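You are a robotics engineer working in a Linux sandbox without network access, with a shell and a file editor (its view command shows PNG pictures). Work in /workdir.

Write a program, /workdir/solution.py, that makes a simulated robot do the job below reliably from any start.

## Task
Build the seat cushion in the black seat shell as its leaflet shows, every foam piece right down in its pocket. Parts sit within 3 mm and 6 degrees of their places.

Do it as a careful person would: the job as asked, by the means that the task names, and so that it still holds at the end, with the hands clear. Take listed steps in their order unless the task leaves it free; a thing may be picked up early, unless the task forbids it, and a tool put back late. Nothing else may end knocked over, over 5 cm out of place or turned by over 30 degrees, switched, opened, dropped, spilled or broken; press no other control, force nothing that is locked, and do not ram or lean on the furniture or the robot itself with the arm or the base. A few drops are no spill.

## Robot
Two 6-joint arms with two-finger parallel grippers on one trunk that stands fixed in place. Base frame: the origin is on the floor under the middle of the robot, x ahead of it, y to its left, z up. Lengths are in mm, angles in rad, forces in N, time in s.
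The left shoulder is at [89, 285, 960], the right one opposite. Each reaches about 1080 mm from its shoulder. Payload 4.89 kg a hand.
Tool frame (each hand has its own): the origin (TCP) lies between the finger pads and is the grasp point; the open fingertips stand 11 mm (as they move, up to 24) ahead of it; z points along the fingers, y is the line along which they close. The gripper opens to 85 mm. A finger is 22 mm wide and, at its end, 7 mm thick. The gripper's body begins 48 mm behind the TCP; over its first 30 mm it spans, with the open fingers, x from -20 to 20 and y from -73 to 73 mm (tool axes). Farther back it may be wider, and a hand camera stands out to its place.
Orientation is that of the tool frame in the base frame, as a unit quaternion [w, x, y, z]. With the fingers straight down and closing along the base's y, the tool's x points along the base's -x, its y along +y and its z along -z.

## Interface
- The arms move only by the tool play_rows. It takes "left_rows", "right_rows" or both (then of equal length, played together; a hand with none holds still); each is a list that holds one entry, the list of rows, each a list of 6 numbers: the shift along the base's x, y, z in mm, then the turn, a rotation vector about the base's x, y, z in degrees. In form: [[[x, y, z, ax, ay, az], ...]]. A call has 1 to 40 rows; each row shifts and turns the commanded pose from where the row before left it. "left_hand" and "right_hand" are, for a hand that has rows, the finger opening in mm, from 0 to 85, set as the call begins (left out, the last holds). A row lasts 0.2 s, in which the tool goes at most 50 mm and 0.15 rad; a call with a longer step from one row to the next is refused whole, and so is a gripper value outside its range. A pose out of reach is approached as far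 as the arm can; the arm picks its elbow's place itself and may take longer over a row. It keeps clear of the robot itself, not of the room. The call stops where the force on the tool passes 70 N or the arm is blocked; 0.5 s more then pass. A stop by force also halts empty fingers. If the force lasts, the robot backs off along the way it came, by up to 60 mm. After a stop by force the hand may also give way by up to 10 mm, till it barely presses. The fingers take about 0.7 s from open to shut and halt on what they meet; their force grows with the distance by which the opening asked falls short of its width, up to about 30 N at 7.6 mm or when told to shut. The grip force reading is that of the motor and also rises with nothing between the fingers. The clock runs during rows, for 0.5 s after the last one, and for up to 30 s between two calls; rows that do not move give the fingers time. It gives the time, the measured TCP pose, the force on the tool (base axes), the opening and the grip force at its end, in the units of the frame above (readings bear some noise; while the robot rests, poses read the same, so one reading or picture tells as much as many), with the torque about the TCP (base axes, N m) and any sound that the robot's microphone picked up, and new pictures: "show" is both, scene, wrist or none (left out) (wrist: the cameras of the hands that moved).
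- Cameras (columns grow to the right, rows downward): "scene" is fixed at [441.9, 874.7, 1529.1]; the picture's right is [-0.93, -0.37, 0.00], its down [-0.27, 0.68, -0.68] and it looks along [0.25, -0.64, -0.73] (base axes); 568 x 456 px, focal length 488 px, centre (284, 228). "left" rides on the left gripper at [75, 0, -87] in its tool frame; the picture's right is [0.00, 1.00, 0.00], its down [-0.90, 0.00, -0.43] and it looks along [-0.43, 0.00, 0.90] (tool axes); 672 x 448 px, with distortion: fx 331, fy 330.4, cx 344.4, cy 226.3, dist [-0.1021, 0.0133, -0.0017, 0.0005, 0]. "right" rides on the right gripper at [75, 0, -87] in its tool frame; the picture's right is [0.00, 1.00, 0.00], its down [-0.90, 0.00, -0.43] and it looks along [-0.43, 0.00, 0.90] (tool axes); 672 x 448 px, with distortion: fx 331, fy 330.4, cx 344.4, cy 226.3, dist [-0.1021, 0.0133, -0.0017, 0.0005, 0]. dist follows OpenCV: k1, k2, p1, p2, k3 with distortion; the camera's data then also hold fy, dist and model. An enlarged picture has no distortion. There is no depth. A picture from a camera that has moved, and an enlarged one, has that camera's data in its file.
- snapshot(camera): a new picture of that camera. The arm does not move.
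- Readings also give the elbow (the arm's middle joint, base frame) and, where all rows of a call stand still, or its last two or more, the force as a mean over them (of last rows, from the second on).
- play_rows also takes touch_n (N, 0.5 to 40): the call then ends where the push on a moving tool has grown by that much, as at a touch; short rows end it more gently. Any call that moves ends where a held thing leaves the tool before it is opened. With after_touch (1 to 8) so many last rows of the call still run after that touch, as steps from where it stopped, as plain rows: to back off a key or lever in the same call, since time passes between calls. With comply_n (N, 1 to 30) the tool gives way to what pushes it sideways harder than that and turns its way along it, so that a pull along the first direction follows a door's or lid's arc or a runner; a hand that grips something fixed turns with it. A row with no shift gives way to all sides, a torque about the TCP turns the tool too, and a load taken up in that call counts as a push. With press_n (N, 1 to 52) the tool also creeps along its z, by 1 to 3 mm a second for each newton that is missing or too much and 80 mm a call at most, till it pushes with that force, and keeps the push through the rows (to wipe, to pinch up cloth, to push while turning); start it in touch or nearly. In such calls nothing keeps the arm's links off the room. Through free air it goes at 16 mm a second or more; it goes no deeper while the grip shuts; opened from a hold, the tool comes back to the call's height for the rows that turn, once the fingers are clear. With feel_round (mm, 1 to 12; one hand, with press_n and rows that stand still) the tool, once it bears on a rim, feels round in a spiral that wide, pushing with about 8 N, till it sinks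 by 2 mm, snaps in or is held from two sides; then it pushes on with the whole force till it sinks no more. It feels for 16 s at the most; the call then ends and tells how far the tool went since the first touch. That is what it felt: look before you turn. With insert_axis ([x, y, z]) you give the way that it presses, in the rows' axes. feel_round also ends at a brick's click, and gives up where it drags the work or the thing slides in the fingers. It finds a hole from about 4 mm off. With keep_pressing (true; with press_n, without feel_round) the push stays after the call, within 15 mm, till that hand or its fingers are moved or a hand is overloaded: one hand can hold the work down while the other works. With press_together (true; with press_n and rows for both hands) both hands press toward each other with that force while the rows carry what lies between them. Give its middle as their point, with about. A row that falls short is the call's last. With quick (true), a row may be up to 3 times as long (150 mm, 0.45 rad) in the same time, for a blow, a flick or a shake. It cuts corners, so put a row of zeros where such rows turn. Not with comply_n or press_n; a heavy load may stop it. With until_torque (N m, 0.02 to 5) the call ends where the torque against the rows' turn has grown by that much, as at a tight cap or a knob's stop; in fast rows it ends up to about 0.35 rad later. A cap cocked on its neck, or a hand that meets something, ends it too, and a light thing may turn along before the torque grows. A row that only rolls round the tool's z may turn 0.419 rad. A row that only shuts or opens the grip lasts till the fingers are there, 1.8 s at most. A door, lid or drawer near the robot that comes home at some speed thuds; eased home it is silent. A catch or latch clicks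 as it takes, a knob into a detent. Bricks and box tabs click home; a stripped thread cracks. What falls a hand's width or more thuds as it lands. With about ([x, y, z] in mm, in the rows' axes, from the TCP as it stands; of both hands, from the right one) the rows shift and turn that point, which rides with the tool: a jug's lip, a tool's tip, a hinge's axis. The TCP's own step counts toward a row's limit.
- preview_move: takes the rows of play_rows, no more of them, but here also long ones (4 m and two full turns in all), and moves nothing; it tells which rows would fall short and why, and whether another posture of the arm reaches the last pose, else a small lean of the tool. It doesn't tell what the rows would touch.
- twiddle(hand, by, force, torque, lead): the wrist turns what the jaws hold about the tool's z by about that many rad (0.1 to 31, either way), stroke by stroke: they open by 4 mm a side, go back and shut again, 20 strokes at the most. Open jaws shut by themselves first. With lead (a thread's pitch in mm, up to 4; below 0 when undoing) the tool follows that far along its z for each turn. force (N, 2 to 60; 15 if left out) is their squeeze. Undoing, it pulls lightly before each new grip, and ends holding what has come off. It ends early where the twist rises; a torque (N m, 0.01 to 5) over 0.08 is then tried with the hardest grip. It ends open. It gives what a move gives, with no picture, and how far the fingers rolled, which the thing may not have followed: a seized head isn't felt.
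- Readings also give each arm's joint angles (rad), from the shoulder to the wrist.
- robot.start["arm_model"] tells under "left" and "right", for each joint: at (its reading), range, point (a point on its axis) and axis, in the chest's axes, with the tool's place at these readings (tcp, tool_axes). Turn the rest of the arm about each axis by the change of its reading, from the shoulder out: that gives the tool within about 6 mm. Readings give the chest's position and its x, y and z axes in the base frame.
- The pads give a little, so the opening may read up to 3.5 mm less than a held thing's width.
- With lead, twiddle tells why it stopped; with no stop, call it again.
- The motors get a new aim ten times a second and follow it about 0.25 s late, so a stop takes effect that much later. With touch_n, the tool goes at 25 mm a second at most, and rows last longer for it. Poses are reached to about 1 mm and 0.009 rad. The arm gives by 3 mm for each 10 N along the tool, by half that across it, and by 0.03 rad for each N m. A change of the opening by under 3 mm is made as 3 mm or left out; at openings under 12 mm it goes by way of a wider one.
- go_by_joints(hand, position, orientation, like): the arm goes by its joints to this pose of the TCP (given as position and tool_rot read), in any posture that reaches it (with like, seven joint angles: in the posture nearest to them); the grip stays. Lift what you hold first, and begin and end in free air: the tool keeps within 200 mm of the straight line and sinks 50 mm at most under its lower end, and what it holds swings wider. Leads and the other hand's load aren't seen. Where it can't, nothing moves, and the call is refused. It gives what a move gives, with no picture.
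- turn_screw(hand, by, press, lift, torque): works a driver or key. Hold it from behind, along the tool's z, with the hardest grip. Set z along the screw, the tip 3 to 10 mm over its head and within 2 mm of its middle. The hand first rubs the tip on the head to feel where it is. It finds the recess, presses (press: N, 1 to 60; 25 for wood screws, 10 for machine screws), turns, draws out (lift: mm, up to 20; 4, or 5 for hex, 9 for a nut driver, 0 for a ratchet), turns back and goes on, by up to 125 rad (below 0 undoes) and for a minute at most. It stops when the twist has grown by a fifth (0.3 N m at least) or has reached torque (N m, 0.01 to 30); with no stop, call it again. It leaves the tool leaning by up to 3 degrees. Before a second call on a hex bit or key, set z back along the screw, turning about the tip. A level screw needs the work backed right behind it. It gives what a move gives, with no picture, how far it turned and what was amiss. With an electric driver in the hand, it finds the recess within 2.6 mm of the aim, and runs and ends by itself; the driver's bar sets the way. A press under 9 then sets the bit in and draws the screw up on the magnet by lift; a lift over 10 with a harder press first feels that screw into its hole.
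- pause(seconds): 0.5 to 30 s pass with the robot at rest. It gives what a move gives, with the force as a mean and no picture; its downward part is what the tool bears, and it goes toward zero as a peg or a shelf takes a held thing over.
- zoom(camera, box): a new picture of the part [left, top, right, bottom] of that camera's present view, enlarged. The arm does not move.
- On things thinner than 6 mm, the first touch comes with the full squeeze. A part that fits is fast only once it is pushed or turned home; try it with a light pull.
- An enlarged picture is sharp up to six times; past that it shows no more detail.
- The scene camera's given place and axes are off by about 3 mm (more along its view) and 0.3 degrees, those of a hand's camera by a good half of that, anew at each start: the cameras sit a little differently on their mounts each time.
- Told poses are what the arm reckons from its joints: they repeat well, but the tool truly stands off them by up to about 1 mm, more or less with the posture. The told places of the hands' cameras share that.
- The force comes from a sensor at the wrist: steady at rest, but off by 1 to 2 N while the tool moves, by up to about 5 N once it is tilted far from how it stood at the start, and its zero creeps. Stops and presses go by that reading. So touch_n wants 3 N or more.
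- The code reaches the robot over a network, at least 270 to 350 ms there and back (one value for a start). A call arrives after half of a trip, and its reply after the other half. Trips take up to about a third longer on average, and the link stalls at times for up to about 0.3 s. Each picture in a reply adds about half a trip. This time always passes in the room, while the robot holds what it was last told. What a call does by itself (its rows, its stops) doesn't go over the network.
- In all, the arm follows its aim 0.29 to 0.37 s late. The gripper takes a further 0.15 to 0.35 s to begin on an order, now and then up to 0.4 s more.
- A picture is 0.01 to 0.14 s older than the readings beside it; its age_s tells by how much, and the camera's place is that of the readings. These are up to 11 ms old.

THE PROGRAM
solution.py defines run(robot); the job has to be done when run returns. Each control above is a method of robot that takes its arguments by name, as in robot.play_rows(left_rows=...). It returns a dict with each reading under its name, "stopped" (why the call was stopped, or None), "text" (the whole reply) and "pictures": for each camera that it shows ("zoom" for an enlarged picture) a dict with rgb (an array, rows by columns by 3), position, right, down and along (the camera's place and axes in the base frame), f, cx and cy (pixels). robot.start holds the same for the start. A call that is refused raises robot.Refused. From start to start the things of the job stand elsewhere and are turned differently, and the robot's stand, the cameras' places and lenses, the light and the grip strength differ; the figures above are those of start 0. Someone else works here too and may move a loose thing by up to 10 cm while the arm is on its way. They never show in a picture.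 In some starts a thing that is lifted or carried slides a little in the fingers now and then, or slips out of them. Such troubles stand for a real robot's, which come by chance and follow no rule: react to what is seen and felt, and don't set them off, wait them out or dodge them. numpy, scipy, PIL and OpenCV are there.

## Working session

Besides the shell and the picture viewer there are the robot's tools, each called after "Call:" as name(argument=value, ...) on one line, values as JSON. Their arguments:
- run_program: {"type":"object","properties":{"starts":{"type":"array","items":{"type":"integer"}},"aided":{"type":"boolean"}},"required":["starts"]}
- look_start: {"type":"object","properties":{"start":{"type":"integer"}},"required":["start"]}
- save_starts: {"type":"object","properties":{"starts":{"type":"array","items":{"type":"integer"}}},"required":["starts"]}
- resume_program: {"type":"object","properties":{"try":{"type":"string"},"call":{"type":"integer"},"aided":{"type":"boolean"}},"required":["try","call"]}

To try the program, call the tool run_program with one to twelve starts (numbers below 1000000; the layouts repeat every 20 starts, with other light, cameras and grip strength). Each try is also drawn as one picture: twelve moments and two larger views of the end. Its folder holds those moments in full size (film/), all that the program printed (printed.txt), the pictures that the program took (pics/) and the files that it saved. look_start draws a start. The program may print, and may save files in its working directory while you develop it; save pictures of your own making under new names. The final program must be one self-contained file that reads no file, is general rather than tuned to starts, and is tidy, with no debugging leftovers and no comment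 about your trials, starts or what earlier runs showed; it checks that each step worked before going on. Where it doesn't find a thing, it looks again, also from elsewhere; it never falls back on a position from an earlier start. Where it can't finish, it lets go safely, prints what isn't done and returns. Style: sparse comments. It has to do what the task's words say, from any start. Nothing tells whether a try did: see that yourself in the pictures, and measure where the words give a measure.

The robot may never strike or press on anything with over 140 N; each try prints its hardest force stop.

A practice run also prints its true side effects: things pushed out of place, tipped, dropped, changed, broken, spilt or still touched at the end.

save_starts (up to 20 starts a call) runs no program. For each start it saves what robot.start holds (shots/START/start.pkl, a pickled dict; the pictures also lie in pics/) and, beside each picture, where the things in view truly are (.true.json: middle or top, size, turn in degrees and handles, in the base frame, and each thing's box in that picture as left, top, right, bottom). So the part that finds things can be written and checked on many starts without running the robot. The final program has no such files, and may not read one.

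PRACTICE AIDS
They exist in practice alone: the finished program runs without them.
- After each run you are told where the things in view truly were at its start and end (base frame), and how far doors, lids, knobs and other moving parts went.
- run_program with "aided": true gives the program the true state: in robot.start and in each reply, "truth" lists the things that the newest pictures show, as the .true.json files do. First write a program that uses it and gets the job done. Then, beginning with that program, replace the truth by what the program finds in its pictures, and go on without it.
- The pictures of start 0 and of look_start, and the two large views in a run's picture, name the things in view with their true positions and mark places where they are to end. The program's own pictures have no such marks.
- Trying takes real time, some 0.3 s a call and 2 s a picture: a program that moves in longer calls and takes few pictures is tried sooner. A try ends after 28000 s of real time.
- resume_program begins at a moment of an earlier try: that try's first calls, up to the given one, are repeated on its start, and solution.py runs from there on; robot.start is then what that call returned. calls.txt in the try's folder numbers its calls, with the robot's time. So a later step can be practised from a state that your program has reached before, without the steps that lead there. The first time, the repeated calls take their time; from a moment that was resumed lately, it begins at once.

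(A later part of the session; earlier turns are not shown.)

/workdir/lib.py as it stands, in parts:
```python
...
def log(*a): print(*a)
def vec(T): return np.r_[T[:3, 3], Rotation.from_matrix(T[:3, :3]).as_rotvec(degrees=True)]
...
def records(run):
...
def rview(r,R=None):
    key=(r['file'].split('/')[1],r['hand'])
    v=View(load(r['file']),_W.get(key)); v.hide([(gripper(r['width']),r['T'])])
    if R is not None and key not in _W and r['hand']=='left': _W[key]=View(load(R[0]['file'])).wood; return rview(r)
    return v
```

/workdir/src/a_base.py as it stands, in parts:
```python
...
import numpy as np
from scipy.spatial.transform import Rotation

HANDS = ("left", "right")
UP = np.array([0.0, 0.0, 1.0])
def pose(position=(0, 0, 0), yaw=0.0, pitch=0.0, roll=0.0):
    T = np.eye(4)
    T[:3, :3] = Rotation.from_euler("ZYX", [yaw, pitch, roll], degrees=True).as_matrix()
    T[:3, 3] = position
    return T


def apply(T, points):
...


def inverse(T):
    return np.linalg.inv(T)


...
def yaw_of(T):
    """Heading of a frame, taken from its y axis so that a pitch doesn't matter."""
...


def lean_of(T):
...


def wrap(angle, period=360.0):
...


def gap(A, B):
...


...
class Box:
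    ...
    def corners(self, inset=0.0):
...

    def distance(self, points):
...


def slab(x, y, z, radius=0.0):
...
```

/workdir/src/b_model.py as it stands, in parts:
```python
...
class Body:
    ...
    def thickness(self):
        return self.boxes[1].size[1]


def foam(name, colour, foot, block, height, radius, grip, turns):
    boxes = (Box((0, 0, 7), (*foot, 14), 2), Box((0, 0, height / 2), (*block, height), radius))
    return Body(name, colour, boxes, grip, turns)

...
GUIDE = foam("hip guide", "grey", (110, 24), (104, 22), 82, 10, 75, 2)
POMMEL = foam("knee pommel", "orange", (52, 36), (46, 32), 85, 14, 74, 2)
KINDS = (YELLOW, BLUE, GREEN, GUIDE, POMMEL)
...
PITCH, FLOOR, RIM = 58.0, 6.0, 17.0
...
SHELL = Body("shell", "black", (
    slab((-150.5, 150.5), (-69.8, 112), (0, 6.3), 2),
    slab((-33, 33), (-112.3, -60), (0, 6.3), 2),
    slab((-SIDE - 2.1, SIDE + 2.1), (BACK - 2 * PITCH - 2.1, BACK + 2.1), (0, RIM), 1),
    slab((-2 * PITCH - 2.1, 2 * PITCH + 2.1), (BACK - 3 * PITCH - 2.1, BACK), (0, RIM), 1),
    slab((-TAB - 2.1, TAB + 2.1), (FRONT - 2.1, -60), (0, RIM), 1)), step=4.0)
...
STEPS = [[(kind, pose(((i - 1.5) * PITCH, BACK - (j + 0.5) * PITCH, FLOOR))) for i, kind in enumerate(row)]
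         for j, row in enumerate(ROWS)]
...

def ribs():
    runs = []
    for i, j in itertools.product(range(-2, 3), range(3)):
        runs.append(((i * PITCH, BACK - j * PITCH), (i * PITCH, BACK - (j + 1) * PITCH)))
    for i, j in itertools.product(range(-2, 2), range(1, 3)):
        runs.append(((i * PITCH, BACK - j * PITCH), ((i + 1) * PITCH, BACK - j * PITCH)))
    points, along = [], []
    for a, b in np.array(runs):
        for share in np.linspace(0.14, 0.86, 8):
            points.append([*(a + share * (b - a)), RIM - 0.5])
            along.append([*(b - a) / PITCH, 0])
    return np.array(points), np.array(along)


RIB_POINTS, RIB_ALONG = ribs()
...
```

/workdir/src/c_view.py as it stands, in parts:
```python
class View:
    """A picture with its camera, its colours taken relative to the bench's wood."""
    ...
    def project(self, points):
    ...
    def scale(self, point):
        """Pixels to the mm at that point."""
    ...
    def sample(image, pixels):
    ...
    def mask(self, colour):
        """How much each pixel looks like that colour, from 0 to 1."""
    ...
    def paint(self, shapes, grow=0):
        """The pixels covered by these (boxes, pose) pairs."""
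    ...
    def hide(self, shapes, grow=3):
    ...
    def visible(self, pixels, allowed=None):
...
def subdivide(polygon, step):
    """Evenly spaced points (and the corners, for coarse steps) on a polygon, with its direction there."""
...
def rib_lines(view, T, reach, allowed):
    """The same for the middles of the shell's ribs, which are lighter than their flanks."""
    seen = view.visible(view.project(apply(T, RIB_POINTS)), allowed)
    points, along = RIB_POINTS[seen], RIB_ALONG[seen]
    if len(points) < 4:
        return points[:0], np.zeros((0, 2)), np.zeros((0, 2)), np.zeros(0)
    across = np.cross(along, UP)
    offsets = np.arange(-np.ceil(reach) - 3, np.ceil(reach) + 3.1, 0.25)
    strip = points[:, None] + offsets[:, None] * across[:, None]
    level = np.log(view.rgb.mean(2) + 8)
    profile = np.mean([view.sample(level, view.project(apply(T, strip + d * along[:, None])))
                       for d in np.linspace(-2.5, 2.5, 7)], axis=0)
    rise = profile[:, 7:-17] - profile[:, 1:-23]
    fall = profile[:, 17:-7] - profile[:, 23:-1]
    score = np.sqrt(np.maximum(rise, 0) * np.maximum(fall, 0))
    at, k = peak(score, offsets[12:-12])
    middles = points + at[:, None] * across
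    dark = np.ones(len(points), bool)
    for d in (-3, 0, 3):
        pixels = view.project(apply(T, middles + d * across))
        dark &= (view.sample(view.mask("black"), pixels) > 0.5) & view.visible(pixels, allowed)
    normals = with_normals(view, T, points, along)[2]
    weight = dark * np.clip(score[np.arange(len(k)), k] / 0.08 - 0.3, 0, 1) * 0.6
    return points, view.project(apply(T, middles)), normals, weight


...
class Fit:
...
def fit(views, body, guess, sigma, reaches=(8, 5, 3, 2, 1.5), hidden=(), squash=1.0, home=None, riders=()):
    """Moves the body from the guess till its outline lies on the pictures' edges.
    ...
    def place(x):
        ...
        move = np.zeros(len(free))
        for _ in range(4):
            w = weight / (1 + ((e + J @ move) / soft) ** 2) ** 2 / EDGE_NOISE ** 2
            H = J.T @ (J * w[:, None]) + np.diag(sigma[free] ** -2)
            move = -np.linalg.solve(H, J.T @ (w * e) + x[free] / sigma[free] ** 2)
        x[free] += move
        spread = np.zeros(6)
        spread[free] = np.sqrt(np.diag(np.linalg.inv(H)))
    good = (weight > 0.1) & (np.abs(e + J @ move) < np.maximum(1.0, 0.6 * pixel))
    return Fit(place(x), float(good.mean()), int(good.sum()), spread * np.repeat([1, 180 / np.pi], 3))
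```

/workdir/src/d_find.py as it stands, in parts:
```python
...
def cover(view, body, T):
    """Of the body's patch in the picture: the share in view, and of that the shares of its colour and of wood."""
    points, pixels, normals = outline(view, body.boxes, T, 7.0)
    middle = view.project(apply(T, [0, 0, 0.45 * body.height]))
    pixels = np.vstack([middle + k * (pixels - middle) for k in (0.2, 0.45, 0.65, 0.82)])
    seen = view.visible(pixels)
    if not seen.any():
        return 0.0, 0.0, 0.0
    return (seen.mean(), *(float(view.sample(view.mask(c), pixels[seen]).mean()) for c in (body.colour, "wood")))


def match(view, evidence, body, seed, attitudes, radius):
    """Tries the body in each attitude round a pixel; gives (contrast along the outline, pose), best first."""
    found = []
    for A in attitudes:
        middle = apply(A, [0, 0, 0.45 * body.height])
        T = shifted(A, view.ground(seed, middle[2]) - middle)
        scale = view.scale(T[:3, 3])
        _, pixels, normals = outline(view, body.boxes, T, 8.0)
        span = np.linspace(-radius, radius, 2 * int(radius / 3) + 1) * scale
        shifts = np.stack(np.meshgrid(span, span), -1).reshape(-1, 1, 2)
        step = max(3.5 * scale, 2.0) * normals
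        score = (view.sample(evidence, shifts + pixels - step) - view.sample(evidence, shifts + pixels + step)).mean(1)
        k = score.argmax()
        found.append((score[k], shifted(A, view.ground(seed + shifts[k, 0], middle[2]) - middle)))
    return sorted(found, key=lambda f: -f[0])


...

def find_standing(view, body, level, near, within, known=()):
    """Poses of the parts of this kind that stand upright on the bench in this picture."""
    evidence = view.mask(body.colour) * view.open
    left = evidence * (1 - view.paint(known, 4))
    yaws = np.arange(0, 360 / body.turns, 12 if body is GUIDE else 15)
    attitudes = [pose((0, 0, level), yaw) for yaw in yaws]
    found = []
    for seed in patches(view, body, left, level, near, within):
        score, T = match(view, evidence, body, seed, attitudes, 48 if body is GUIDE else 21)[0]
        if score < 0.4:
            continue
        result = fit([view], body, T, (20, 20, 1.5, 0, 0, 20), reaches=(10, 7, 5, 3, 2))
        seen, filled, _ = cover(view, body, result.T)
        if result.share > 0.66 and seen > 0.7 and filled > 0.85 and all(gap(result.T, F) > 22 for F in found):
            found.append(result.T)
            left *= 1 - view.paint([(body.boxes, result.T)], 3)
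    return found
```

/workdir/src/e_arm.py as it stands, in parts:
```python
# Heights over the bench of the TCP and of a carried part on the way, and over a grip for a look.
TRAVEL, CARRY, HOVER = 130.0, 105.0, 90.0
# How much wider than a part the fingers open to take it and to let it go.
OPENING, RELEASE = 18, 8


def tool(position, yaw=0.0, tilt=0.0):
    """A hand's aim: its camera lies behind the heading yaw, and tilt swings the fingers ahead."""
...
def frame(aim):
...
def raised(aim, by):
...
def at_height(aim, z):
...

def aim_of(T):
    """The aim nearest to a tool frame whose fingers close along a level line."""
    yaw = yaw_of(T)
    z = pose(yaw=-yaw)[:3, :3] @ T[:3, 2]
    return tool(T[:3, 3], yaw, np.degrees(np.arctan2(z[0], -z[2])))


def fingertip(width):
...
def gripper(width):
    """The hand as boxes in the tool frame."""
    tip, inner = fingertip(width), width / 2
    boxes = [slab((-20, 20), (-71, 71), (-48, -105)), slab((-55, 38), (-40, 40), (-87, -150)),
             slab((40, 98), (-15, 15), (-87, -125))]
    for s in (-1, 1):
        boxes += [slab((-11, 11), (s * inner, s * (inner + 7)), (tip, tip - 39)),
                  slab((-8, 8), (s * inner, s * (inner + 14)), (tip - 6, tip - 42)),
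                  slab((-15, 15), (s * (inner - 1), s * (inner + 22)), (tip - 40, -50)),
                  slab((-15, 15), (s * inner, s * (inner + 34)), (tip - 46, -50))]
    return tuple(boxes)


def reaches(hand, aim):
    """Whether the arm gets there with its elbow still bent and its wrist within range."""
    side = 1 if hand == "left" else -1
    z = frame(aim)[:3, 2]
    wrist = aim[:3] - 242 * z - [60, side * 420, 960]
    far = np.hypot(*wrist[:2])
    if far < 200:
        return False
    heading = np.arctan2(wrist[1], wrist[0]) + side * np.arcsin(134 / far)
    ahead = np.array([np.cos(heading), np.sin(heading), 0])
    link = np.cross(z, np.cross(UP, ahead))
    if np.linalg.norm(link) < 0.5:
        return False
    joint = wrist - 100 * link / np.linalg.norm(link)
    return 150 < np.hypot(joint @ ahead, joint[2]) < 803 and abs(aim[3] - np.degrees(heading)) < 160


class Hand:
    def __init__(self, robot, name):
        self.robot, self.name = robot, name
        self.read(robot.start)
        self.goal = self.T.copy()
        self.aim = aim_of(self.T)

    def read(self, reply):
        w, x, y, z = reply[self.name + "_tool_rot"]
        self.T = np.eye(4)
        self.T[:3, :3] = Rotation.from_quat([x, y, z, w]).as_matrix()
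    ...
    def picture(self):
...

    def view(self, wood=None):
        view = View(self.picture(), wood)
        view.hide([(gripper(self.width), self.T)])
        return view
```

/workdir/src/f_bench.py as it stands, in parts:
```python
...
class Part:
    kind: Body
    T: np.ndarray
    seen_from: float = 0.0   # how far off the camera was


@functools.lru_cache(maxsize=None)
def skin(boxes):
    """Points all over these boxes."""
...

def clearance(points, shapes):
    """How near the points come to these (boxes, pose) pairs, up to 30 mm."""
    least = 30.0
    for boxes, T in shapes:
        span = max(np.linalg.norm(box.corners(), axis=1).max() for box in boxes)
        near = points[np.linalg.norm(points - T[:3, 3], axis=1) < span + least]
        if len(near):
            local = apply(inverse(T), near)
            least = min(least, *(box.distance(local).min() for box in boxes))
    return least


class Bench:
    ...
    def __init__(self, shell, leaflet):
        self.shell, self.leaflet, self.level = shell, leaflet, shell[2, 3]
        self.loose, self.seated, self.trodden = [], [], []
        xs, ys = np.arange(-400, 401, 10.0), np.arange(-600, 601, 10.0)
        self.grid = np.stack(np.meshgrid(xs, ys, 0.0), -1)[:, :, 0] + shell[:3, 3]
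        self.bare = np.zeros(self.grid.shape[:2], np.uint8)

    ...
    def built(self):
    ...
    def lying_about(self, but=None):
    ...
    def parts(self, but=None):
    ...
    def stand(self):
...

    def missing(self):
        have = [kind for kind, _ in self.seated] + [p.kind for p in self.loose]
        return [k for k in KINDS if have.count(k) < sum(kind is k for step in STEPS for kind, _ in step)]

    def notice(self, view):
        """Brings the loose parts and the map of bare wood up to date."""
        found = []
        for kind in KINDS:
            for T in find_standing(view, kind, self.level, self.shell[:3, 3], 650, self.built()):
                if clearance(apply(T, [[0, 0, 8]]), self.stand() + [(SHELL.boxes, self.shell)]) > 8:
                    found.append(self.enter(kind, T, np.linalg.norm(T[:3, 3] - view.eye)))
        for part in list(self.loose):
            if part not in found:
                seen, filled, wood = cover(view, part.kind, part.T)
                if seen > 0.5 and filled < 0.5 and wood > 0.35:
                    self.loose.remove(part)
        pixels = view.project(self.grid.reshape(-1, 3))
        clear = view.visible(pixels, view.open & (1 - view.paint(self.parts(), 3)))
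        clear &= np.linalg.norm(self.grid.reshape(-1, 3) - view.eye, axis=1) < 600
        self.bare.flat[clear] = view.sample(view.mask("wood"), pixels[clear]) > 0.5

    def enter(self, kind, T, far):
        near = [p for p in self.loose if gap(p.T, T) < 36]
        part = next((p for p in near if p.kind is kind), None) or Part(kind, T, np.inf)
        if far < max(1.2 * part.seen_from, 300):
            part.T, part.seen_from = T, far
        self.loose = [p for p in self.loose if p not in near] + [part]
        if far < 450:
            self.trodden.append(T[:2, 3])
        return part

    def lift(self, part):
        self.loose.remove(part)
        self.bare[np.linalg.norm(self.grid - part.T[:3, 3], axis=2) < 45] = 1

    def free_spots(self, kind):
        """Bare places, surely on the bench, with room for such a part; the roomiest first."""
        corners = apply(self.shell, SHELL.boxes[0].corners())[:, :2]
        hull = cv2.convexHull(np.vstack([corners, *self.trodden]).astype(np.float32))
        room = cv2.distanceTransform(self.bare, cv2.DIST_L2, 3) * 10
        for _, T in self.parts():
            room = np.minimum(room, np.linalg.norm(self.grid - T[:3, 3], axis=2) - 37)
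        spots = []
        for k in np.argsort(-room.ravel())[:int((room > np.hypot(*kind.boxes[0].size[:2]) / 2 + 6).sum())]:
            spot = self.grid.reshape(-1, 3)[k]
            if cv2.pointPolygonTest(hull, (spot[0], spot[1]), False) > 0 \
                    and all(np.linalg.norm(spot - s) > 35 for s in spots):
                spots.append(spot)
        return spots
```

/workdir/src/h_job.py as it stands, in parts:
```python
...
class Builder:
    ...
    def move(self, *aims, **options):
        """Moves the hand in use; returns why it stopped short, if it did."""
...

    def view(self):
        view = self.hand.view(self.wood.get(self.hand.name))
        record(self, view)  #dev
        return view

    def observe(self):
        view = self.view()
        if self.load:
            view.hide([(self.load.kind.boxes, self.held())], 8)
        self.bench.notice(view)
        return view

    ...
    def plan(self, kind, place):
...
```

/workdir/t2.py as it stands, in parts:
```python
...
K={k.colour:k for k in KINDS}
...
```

```bash
cd /workdir && cp -r src src_009 && python - <<'E'
import re
def sub(f,a,b):
    s=open(f).read(); assert a in s,(f,a); open(f,'w').write(s.replace(a,b))
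sub('src/b_model.py','slab((-150.5, 150.5), (-69.8, 112), (0, 6.3), 2)','slab((-150.8, 150.8), (-69.6, 112.2), (0, 6.5), 2)')
sub('src/b_model.py','slab((-33, 33), (-112.3, -60), (0, 6.3), 2)','slab((-33, 33), (-111.8, -60), (0, 6.5), 2)')
sub('src/b_model.py','RIM - 0.5])','RIM - 1.3])')
sub('src/c_view.py','''    seen = view.visible(view.project(apply(T, RIB_POINTS)), allowed)
''','''    seen = np.all([view.visible(view.project(apply(T, RIB_POINTS + d * np.cross(RIB_ALONG, UP))), allowed)
                   for d in (-4, 0, 4)], axis=0)
''')
sub('src/c_view.py','np.maximum(1.0, 0.6 * pixel))','np.maximum(1.0, (1.2 if body is SHELL else 0.6) * pixel))')
E
cat > t12.py <<'E'
from t2 import *
from multiprocessing import Pool
def job(run):
    R=records(run); out=[]; rng=np.random.default_rng(0)
    ins=[r for r in R if r['who']=='insert']
    for r in ins[::max(1,len(ins)//16)|1]:
        v=rview(r,R); kind=K[r['load'][0]]; riders=[(K[c],min((p for k,p in sum(STEPS,[])),key=lambda q:gap(q,p))) for c,p in r['seated']]
        hid=[(kind.boxes,r['T']@r['load'][1])]+[(K[c].boxes,p) for c,p in r['loose']]
        F=fit([v],SHELL,r['shell'],(4,4,3,.25,.25,2),hidden=hid,riders=riders)
        row=[r['T'][2,3]-740-kind.grip>70,F.share,F.count,gap(F.T,r['shell']),F.T[2,3]-r['shell'][2,3],F.spread[:2].max()]
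        for d in (20,58):
            a=rng.integers(4)*np.pi/2 if d==58 else rng.uniform(0,6.3)
            G=fit([v],SHELL,r['shell']@pose((d*np.cos(a),d*np.sin(a),0)),(4,4,3,.25,.25,2),hidden=hid,riders=riders); row.append(G.share if gap(G.T,F.T)>3 else 0)
        out.append(row)
    return out
if __name__=='__main__':
    A=np.array(sum(Pool(2).map(job,sorted(glob.glob('runs/009*'))),[]),float)
    for h in (1,0): print(h,(A[:,0]==h).sum()); print(np.percentile(A[A[:,0]==h,1:],[0,3,10,50,90,97,100],axis=0))
E
time python t12.py
```

```text
1 129
[[  0.79 222.     0.09  -3.9    0.08   0.     0.  ]
 [  0.85 259.04   0.17  -2.63   0.08   0.     0.  ]
 [  0.88 282.6    0.26  -1.99   0.08   0.     0.08]
 [  0.94 462.     0.64  -1.23   0.11   0.25   0.2 ]
 [  0.99 796.6    1.84  -0.42   0.13   0.41   0.51]
 [  1.   845.32   3.32   1.54   0.15   0.51   0.59]
 [  1.   857.     4.11   3.77   0.2    0.57   0.61]]
0 155
[[  0.64 151.     0.05  -3.1    0.07   0.     0.  ]
 [  0.67 158.62   0.13  -2.52   0.07   0.     0.  ]
 [  0.73 177.4    0.2   -1.92   0.08   0.     0.  ]
 [  0.84 319.     0.52  -1.41   0.09   0.14   0.13]
 [  0.95 559.8    0.88  -0.74   0.12   0.33   0.34]
 [  0.99 602.38   1.08   1.1    0.14   0.5    0.53]
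 [  1.   642.     1.44   3.47   0.18   0.57   0.86]]
real	0m42.069s
user	1m16.154s
sys	0m0.739s
```

```bash
cd /workdir && python - <<'E'
def sub(f,a,b):
    s=open(f).read(); assert a in s,(f,a); open(f,'w').write(s.replace(a,b))
sub('src/a_base.py','from scipy.spatial.transform import Rotation','from scipy.ndimage import uniform_filter\nfrom scipy.spatial.transform import Rotation')
sub('src/b_model.py','''        return self.boxes[1].size[1]
''','''        return self.boxes[1].size[1]

    @property
    def middle(self):
        return np.array([0, 0, 0.45 * self.height])
''')
sub('src/b_model.py','''def ribs():''','''def rests(kind):
    """How a part can lie: (what is up in its frame, moves left till it stands, degrees it may be let go askew)."""
    foot, block = kind.boxes
    found = [(UP, 0, 11 if kind is POMMEL else 20), (-UP, 2, 10)]
    for axis, sign in itertools.product((0, 1), (1, -1)):
        droop = (foot.size[axis] - block.size[axis]) / 2 / (kind.height - block.radius - foot.size[2])
        up = sign * np.eye(3)[axis] - droop * UP
        found.append((up / np.linalg.norm(up), *(((1, 0), (2, 15))[axis] if kind is GUIDE else (1, 25))))
    return found


def sits(kind, home, T):
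    """Whether a part at T is right down in the pocket at home."""
    off = inverse(home) @ T
    x, y, z = apply(off, kind.middle) - kind.middle
    return np.hypot(x, y) < 4 and abs(z) < 3.2 and lean_of(off) < 3.8 and abs(wrap(yaw_of(off), 360 / kind.turns)) < 5


def ribs():''')
sub('src/d_find.py','apply(T, [0, 0, 0.45 * body.height])','apply(T, body.middle)')
sub('src/d_find.py','apply(A, [0, 0, 0.45 * body.height])','apply(A, body.middle)')
sub('src/d_find.py','''def find_standing(''','''def on_wood(view, body, T):
    """Whether the bench shows round the part's foot."""
    x, y = np.array(body.boxes[0].size[:2]) / 2 + 10
    ring, _ = subdivide(np.array([[x, y, 0], [-x, y, 0], [-x, -y, 0], [x, -y, 0]]), 8.0)
    pixels = view.project(apply(T, ring))
    pixels = pixels[view.visible(pixels, view.open & (1 - view.paint([(body.boxes, T)], 2)))]
    return len(pixels) > 3 and view.sample(view.mask("wood"), pixels).mean() > 0.25


def find_standing(''')
sub('src/d_find.py','''        if result.share > 0.66 and seen > 0.7 and filled > 0.85 and all(gap(result.T, F) > 22 for F in found):
            found.append(result.T)
            left *= 1 - view.paint([(body.boxes, result.T)], 3)
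    return found
''','''        if result.share > 0.66 and seen > 0.7 and filled > 0.85 and on_wood(view, body, result.T) \\
                and all(gap(result.T, F) > 22 for F in found):
            found.append(result.T)
            left *= 1 - view.paint([(body.boxes, result.T)], 3)
    return found


def alike(body, shapes):
    return [shape for shape in shapes if shape[0] is body.boxes]


def unexplained(view, body, known):
    """1 where the body's colour shows that no known part accounts for, -1 where none does, 0 where it can't be told."""
    colour = view.mask(body.colour)
    clear = view.open * (1 - view.paint(alike(body, known), 4))
    return (clear * (colour - (1 - colour) * (1 - 0.8 * view.paint(known, 1)))).astype(np.float32)


def likely_spots(views, evidence, middle, span):
    """Places round middle where the views agree that something is, the likeliest first."""
    xs = np.arange(-span, span + 1, 8.0)
    grid = np.stack(np.meshgrid(xs, xs, np.arange(4, 125, 8.0)), -1) + middle
    votes = [view.sample(image, view.project(grid.reshape(len(xs), -1, 3))) for view, image in zip(views, evidence)]
    votes = sum(np.minimum(vote, 3 * vote) for vote in votes).clip(0).reshape(grid.shape[:3])
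    score = uniform_filter(votes, 3)
    for _ in range(60):
        if score.max() < 0.7:
            return
        near = np.linalg.norm(grid - grid.reshape(-1, 3)[score.argmax()], axis=-1) < 75
        yield np.average(grid[near], 0, votes[near] ** 3)
        score[near] = 0


def rays_round(view, image, spot, radius):
    """Rays from the camera through a disc round the spot, each with the picture's value."""
    span = np.arange(-radius, radius, 5.0)
    disc = np.stack(np.meshgrid(span, span), -1).reshape(-1, 2)
    plane = np.linalg.svd([spot - view.eye])[2][1:]
    points = spot + disc[np.hypot(*disc.T) < radius] @ plane
    weight = view.sample(cv2.GaussianBlur(image, (0, 0), 1.5 * view.scale(spot)), view.project(points))
    telling = np.abs(weight) > 0.05
    return view.eye, (points - view.eye)[telling].astype(np.float32), weight[telling]


def overlap(rays, body, turns, middles):
    """For each pose of the body, the sum of the values of the rays that meet it."""
    total = np.zeros(len(turns))
    for eye, ways, weight in rays:
        origin = np.einsum("nji,nj->ni", turns, eye - middles) + body.middle
        slowness = 1 / (turns.transpose(2, 0, 1).astype(np.float32) @ ways.T + 1e-6)
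        meets = False
        for box in body.boxes:
            a, b = ((corner - origin).T[..., None].astype(np.float32) * slowness
                    for corner in box.corners(0.12 * box.radius)[[0, -1]])
            meets = meets | (np.minimum(a, b).max(0) < np.maximum(a, b).min(0))
        total += meets @ weight
    return total


def find_lying(views, evidence, body, spot, hidden):
    """The pose of a part that lies anyhow at about that spot, or None."""
    radius = np.linalg.norm([*body.boxes[0].size[:2], body.height]) / 2 + 20
    rays = [rays_round(view, image, spot, radius) for view, image in zip(views, evidence)]
    random = np.random.default_rng(0)
    turns = Rotation.from_quat(random.normal(size=(1500, 4))).as_matrix()
    turns = turns[np.argsort(-overlap(rays, body, turns, spot[None]))[:24]]
    middles = np.tile(spot, (24, 1))
    for size in np.geomspace(1, 0.12, 16):
        steps = random.normal(0, size, (24, 16, 6))
        steps[:, 0] = 0
        turns = Rotation.from_rotvec(0.25 * steps[..., :3].reshape(-1, 3)).as_matrix() @ turns.repeat(16, 0)
        middles = 5 * steps[..., 3:].reshape(-1, 3) + middles.repeat(16, 0)
        score = overlap(rays, body, turns, middles)
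        best = score.reshape(24, 16).argmax(1) + 16 * np.arange(24)
        turns, middles, score = turns[best], middles[best], score[best]
    results = []
    for k in np.argsort(-score)[:5]:
        T = pose(middles[k] - turns[k] @ body.middle)
        T[:3, :3] = turns[k]
        results.append(fit(views, body, T, (4, 4, 4, 6, 6, 6), reaches=(5, 3, 2, 1.5), hidden=hidden))
    result = max(results, key=lambda r: r.share * r.count)
    explained = score.max() / (sum(weight.clip(0).sum() for _, _, weight in rays) + 1)
    log("   lying", body.colour, spot, vec(result.T), "lean", lean_of(result.T), result.share, result.count, explained)  #dev
    return result.T if result.share > 0.45 and result.count > 40 and explained > 0.45 else None
''')

sub('src/e_arm.py','''# Heights over the bench of the TCP and of a carried part on the way, and over a grip for a look.
TRAVEL, CARRY, HOVER = 130.0, 105.0, 90.0
''','''# Heights over the tallest part of the TCP and of a carried part on the way, and over a grip for a look.
TRAVEL, CARRY, HOVER = 40.0, 16.0, 90.0
''')
sub('src/e_arm.py','''OPENING, RELEASE = 18, 8
''','''OPENING, RELEASE = 18, 8
TILTS = range(-60, 41, 10)
''')
sub('src/e_arm.py','''def aim_of(T):''','''def placed(aim, spot, yaw):
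    """An aim that is given round the origin, turned by yaw and taken to the spot."""
    return tool(apply(pose(spot, yaw), aim[:3]), wrap(aim[3] + yaw), aim[4])


def aim_of(T):''')
s=open('src/e_arm.py').read()
a=s.index('def reaches('); b=s.index('class Hand')
s=s[:a]+'''def wrist_joints(hand, aim):
    """Middles of the arm's last joints, or None unless it gets there with its elbow bent and its wrist in range."""
    side = 1 if hand == "left" else -1
    shoulder, z = np.array([60, side * 420, 960]), frame(aim)[:3, 2]
    wrist = aim[:3] - 242 * z - shoulder
    far = np.hypot(*wrist[:2])
    if far < 200:
        return None
    heading = np.arctan2(wrist[1], wrist[0]) + side * np.arcsin(134 / far)
    ahead = np.array([np.cos(heading), np.sin(heading), 0])
    axis = np.cross(UP, ahead)
    link = np.cross(z, axis)
    if np.linalg.norm(link) < 0.5:
        return None
    joint = wrist - 100 * link / np.linalg.norm(link)
    if not 150 < np.hypot(joint @ ahead, joint[2]) < 803 or abs(aim[3] - np.degrees(heading)) > 160:
        return None
    return shoulder + np.array([aim[:3] - 160 * z - shoulder, wrist, joint, joint + side * 134 * axis])


def reaches(hand, aim):
    return wrist_joints(hand, aim) is not None


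'''+s[b:]
open('src/e_arm.py','w').write(s)
sub('src/e_arm.py','''        self.aim = aim_of(self.T)

    def read''','''        self.aim = aim_of(self.T)
        self.wood = None
        self.mount_error, self.sightings = 0.0, 0

    def read''')
sub('src/e_arm.py','''    def view(self, wood=None):
        view = View(self.picture(), wood)
        view.hide([(gripper(self.width), self.T)])
        return view
''','''    def view(self):
        view = View(self.picture(), self.wood)
        view.eye += self.mount_error * self.T[:3, 2]
        view.hide([(gripper(self.width), self.T)])
        return view

    def saw_too_high(self, by):
        """Learns how far along the tool the camera sits off its told place."""
        self.sightings += 1
        self.mount_error += by / min(self.sightings, 5)
''')
sub('src/e_arm.py','slab((-55, 38), (-40, 40), (-87, -150))','slab((-55, 45), (-45, 45), (-87, -150))')

sub('src/f_bench.py','''    seen_from: float = 0.0   # how far off the camera was
''','''    seen_from: float = 0.0   # how far off the camera was
    stray: bool = False      # it doesn't stand free on the bench
''')
sub('src/f_bench.py','''def clearance(points, shapes):
    """How near the points come to these (boxes, pose) pairs, up to 30 mm."""
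    least = 30.0
''','''def clearance(points, shapes, least=30.0):
    """How near the points come to these (boxes, pose) pairs, if nearer than least."""
''')
sub('src/f_bench.py','''        self.loose, self.seated, self.trodden = [], [], []
''','''        self.loose, self.seated, self.trodden, self.failed = [], [], [], []
''')
sub('src/f_bench.py','''    def missing(self):''','''    def top(self):
        tops = [apply(T, box.corners())[:, 2].max() for boxes, T in self.lying_about() for box in boxes]
        return max([self.level + FLOOR + POMMEL.height, *tops])

    def missing(self):''')
sub('src/f_bench.py','''        found = []
        for kind in KINDS:
            for T in find_standing(view, kind, self.level, self.shell[:3, 3], 650, self.built()):
                if clearance(apply(T, [[0, 0, 8]]), self.stand() + [(SHELL.boxes, self.shell)]) > 8:
                    found.append(self.enter(kind, T, np.linalg.norm(T[:3, 3] - view.eye)))
''','''        found = []
        known = self.built() + [(p.kind.boxes, p.T) for p in self.loose if p.stray]
        for kind in KINDS:
            for T in find_standing(view, kind, self.level, self.shell[:3, 3], 650, known):
                if self.stands_free(kind, T):
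                    found.append(self.enter(kind, T, np.linalg.norm(T[:3, 3] - view.eye)))
''')
sub('src/f_bench.py','''    def enter(self, kind, T, far):
        near = [p for p in self.loose if gap(p.T, T) < 36]
''','''    def stands_free(self, kind, T):
        foot = apply(T, skin(kind.boxes[:1]))
        return lean_of(T) < 5 and abs(T[2, 3] - self.level) < 9 and clearance(foot, [(SHELL.boxes, self.shell)]) > -2 \\
            and clearance(apply(T, [[0, 0, 8]]), self.stand() + [(SHELL.boxes, self.shell)]) > 8

    def enter(self, kind, T, far):
        T = pose((*T[:2, 3], self.level), yaw_of(T))
        near = [p for p in self.loose if gap(p.T, T) < (24 if GUIDE in (kind, p.kind) else 36) and not p.stray]
''')
sub('src/f_bench.py','''        self.bare[np.linalg.norm(self.grid - part.T[:3, 3], axis=2) < 45] = 1
''','''        if not part.stray:
            self.mark(part.T[:3, 3], 45, True)

    def mark(self, spot, radius, bare):
        self.bare[np.linalg.norm((self.grid - spot)[..., :2], axis=2) < radius] = bare

    def may_hold_a_part(self, spot):
        """Whether the spot is on the shell or the bench, and not on the leaflet."""
        near = np.linalg.norm((self.grid - spot)[..., :2], axis=2) < 110
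        return clearance(spot[None], self.stand()) > 8 and near.any() \\
            and (self.bare[near].mean() > 0.2 or np.hypot(*(spot - self.shell[:3, 3])[:2]) < 190)
''')
sub('src/f_bench.py','''        for _, T in self.parts():
            room = np.minimum(room, np.linalg.norm(self.grid - T[:3, 3], axis=2) - 37)
''','''        for _, T in self.parts():
            room = np.minimum(room, np.linalg.norm((self.grid - apply(T, [0, 0, 25]))[..., :2], axis=2) - 37)
''')
E
cat > src/g_plan.py <<'E'
PAD = np.array([(x, 0, -back) for x in np.linspace(-9, 9, 5) for back in range(2, 37, 4)])
TOOL_SHIFTS = np.array([(x, 0, z) for x in range(-48, 49, 6) for z in range(-60, 31, 6)], float)


@dataclass
class Load:
    kind: Body
    grip: np.ndarray   # the part's pose in the tool frame
    width: float

    def __post_init__(self):
        self.first_grip = self.grip


@dataclass
class Release:
    """A way to let a part go on the bench, given round the origin."""
    cost: float
    moves: int
    aim: np.ndarray
    rest: np.ndarray


@dataclass
class Hold:
    cost: float
    moves: int
    aim: np.ndarray
    load: Load


@dataclass
class Plan:
    """One part taken by one hand to its pocket or, where that can't be done at once, to the bench."""
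    cost: float
    part: Part
    hand: str
    start: np.ndarray
    aim: np.ndarray
    direct: bool


def ways_round(kind, T):
    return [T @ pose(yaw=k * 360 / kind.turns) for k in range(kind.turns)]


def grip_aim(kind, T, tilt):
    return tool(apply(T, [0, 0, kind.grip + 0.15 * abs(tilt)]), yaw_of(T), tilt)


def aim_cost(bench, hand, aim, width, ample, but=None):
    """How awkward it is to come down to this aim with the fingers so far open."""
    joints, obstacles = wrist_joints(hand, aim), bench.obstacles(but)
    if joints is None or not reaches(hand, raised(aim, 110)):
        return np.inf
    if joints[:, 2].min() < bench.level + 95 or clearance(joints, obstacles, 65) < 65:
        return np.inf
    room = clearance(apply(frame(aim), skin(gripper(width))), obstacles)
    if room < 0.5:
        return np.inf
    failures = sum(h == hand and (np.abs(a - aim) < (20, 20, 10, 25, 15)).all() for h, a in bench.failed)
    return (aim[3] / 100) ** 2 + abs(aim[4]) / 20 + 0.4 * max(0.0, ample - room) + 2.5 * failures


def best_end(bench, hand, kind, grip, T, but=None):
    """(cost, pose) of the handiest way round to set a part that is held so into the pocket at T."""
    return min(((aim_cost(bench, hand, aim_of(end @ inverse(grip)), kind.thickness + RELEASE, 3, but), end)
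                for end in ways_round(kind, T)), key=lambda option: option[0])


def lowest(boxes, T):
    return min(apply(T, box.corners(box.radius))[:, 2].min() - box.radius for box in boxes)


def on_origin(load, tilt):
    """The aim at which the held part touches the level plane through the origin, its middle over that."""
    T = frame(tool((0, 0, 0), 0, tilt)) @ load.grip
    return tool((*-apply(T, load.kind.middle)[:2], -lowest(load.kind.boxes, T)), 0, tilt)


def releases(load):
    found = []
    for up, moves, play in rests(load.kind):
        x, y, z = load.grip[:3, :3] @ up
        true = np.degrees(np.arctan2(-x, -z))
        for share in (0, 0.5, 1) if play and abs(true) > 30 else (0,):
            tilt = true - np.sign(true) * share * play
            if abs(y) < 0.2 and TILTS[0] <= tilt <= TILTS[-1]:
                aim = on_origin(load, tilt)
                if lowest(gripper(load.width), frame(aim)) > 4:
                    cost = 8 * moves + abs(tilt) / 20 + 1.5 * share ** 2
                    found.append(Release(cost, moves, aim, frame(on_origin(load, true)) @ load.grip))
    return sorted(found, key=lambda release: release.cost)


def firm_shifts(kind, box, grip, width, F, level):
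    """A few (pad share, shift of the tool from F) at which the pads lie on the box and nothing else touches."""
    pads = apply(inverse(grip), TOOL_SHIFTS[:, None] + PAD + [0, 0, fingertip(width)])
    share = (box.distance(pads) < -0.4 * box.radius).mean(1)
    usable = (share >= 0.25) & (TOOL_SHIFTS @ F[2, :3] + lowest(gripper(width), F) > level + 2.5)
    share, shifts = share[usable], TOOL_SHIFTS[usable]
    points = apply(grip, skin(kind.boxes)) - shifts[:, None] - [0, 0, 3]
    free = np.min([part.distance(points).min(1) for part in gripper(width + 5)], axis=0) > 0.3
    chosen = []
    for k in np.argsort(0.002 * np.linalg.norm(shifts, axis=1) - share):
        if free[k] and all(np.linalg.norm(F[:3, :3] @ (shifts[k] - s) / [25, 25, 7]) > 1 for _, s in chosen):
            chosen.append((share[k], shifts[k]))
    return chosen[:4]


def holds(kind, T, level):
    """Ways to take a part however it lies, those first that leave it most nearly standing."""
    found = []
    for box, axis, sign in itertools.product(kind.boxes, range(3), (1, -1)):
        across, width, middle = sign * T[:3, axis], box.size[axis], apply(T, box.middle)
        if abs(across[2]) > 0.6 or not 20 < width < 83 or (axis == 2 and kind is not GUIDE):
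            continue
        yaw, askew = np.degrees([np.arctan2(-across[0], across[1]), np.arcsin(across[2])])
        # The squeeze turns the part square to the fingers.
        squared = pose(middle, yaw, roll=-askew) @ inverse(pose(middle, yaw)) @ T
        for tilt in TILTS:
            F = frame(tool(middle, yaw, tilt))
            for share, shift in firm_shifts(kind, box, inverse(F) @ squared, width, F, level):
                aim = tool(apply(F, shift), yaw, tilt)
                load = Load(kind, inverse(frame(aim)) @ squared, width)
                for release in releases(load)[:1]:
                    cost = release.cost + 3 * (1 - share) + abs(askew) / 10 + (box is kind.boxes[0])
                    found.append(Hold(cost, release.moves, aim, load))
    return sorted(found, key=lambda hold: hold.cost)


def best_spot(bench, hand, load, near, place=None, but=None):
    """(cost, aim, part) to set the held part on the bench, as upright as can be and handy for its next move."""
    kind, opening = load.kind, min(load.width + OPENING, 85)
    straight = inverse(frame(grip_aim(kind, np.eye(4), 0)))
    finishers = [h for h in HANDS
                 if place is None or best_end(bench, h, kind, straight, bench.shell @ place, but)[0] < np.inf]
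    spots = bench.free_spots(kind)
    best = (np.inf, None, None)
    for release in releases(load):
        if release.cost >= best[0]:
            break
        nexts = [h for h in holds(kind, release.rest, 0) if h.moves < release.moves] if release.moves else []

        def handy(spot, yaw):
            if not release.moves:
                return any(reaches(h, tool(spot + [40, 0, 150])) for h in finishers)
            return any(aim_cost(bench, h, placed(n.aim, spot, yaw), min(n.load.width + OPENING, 85), 0, but) < np.inf
                       for n in nexts[:24] for h in HANDS)

        options = [(release.cost + 0.03 * k + np.hypot(*(spot - near)[:2]) / 500, spot, yaw)
                   for k, spot in enumerate(spots) for yaw in range(-150, 151, 30)]
        for cost, spot, yaw in sorted(options, key=lambda option: option[0] + (option[2] / 100) ** 2):
            if cost + (yaw / 100) ** 2 + abs(release.aim[4]) / 20 >= best[0]:
                break
            aim = placed(release.aim, spot, yaw)
            cost += aim_cost(bench, hand, aim, opening, 8, but)
            if cost < best[0] and handy(spot, yaw):
                best = (cost, aim, Part(kind, pose(spot, yaw) @ release.rest, 300, release.moves > 0))
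    return best


def make_plan(bench, kind, place, tools):
    """The cheapest way to get a part of this kind to that place; tools are the hands' present aims."""
    grips = []
    for part, hand in itertools.product([p for p in bench.loose if p.kind is kind and not p.stray], HANDS):
        for start, tilt in itertools.product(ways_round(kind, part.T), (0, 10, 20, 30)):
            aim = grip_aim(kind, start, tilt)
            cost = aim_cost(bench, hand, aim, kind.thickness + OPENING, 7, part)
            cost += np.linalg.norm(aim[:2] - tools[hand][:2]) / 300 + abs(aim[3] - tools[hand][3]) / 300
            if cost < np.inf:
                grips.append((cost + part.seen_from / 600, part, hand, start, aim))
    grips.sort(key=lambda g: g[0])
    plans = []
    for cost, part, hand, start, aim in grips:
        if aim[4] == 0:
            cost += best_end(bench, hand, kind, inverse(frame(aim)) @ start, bench.shell @ place, part)[0]
            if cost < np.inf:
                plans.append(Plan(cost, part, hand, start, aim, True))
    if plans:
        return min(plans, key=lambda plan: plan.cost)
    for cost, part, hand, start, aim in grips:
        load = Load(kind, inverse(frame(aim)) @ start, kind.thickness)
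        cost += best_spot(bench, hand, load, part.T[:3, 3], place, part)[0]
        if cost < np.inf:
            return Plan(cost, part, hand, start, aim, False)
    return None


def plan_rescue(bench, part, in_use):
    """(hand, hold, opening) to take a stray part, or None."""
    options = []
    for hold, hand in itertools.product(holds(part.kind, part.T, bench.level), HANDS):
        if aim_cost(bench, hand, hold.aim, hold.load.width, 0, part) < np.inf:
            for extra in (30, 18, 10):
                opening = min(hold.load.width + extra, 85)
                cost = hold.cost + aim_cost(bench, hand, hold.aim, opening, 6, part) + (30 - extra) / 15
                options.append((cost + 0.5 * (hand != in_use), hand, hold, opening))
    for cost, hand, hold, opening in sorted(options, key=lambda option: option[0])[:60]:
        if cost < np.inf and best_spot(bench, hand, hold.load, part.T[:3, 3], but=part)[0] < 8 * (hold.moves + 2):
            return hand, hold, opening
    return None


def route(bench, start, end, floor, load):
    """Aims that lead up to floor, across and round the leaflet to end; load is what rides on the tool."""
    first = at_height(start, max(start[2], floor))
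    for back in range(0, 301, 50):
        limit = max(first[0], end[0]) - back
        way = [first] + [np.array([limit, *a[1:]]) for a in (first, end) if a[0] > limit] + [end]
        stations = [a + (b - a) * k for a, b in zip(way, way[1:]) for k in np.linspace(0, 1, 12)]
        room = [clearance(apply(frame(a), load), bench.stand()) for a in stations]
        if min(room) >= min(25, room[0] - 2, room[-1] - 2):
            break
    return way if first[2] > start[2] + 1 else way[1:]


E
cat tplan.py
```

```text
from lib import *
import pickle,time,sys
for i in range(20):
    s=pickle.load(open(f'shots/{i}/start.pkl','rb')); TT=true_things(i); S0=[T for b,T in TT if b is SHELL][0]
    class R: start=s
    V=[View(s['pictures']['scene'])]+[Hand(R,h).view() for h in HANDS]
    B=Bench(S0,find_leaflet(V,S0)); B.loose=[Part(b,T,300) for b,T in TT if b is not SHELL]; B.trodden=[p.T[:2,3] for p in B.loose]
    B.bare[:]=np.min([b.distance(apply(inverse(S0),B.grid+[0,0,3])) for b in SHELL.boxes],0)>0
    tools={'left':tool(S0[:3,3]),'right':tool((420,-560,1060))}; out=[]; t=time.time()
    for kind,place in sum(STEPS,[]):
        for n in range(3):
            p=make_plan(B,kind,place,tools)
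            if p is None: out.append('NONE:'+kind.colour); break
            room=clearance(apply(frame(p.aim),skin(gripper(kind.thickness+OPENING))),B.obstacles(p.part))
            out.append(f"{p.hand[0]}{'' if p.direct else '*'}{p.aim[3]:.0f}"+(f"/{p.aim[4]:.0f}" if p.aim[4] else '')+(f"!{room:.0f}" if room<5 else ''))
            B.lift(p.part); tools={'left':tool((520,560,1060)),'right':tool((420,-560,1060))}; tools[p.hand]=aim_of(p.end@inverse(inverse(frame(p.aim))@p.start))
            if p.direct: B.seated.append((kind,place)); out[-1]+=f">{tools[p.hand][3]:.0f}" if abs(tools[p.hand][3])>20 else ''; break
            B.loose.append(Part(kind,p.end,200))
    print(i,len(TT),' '.join(out),f'{time.time()-t:.1f}')
```

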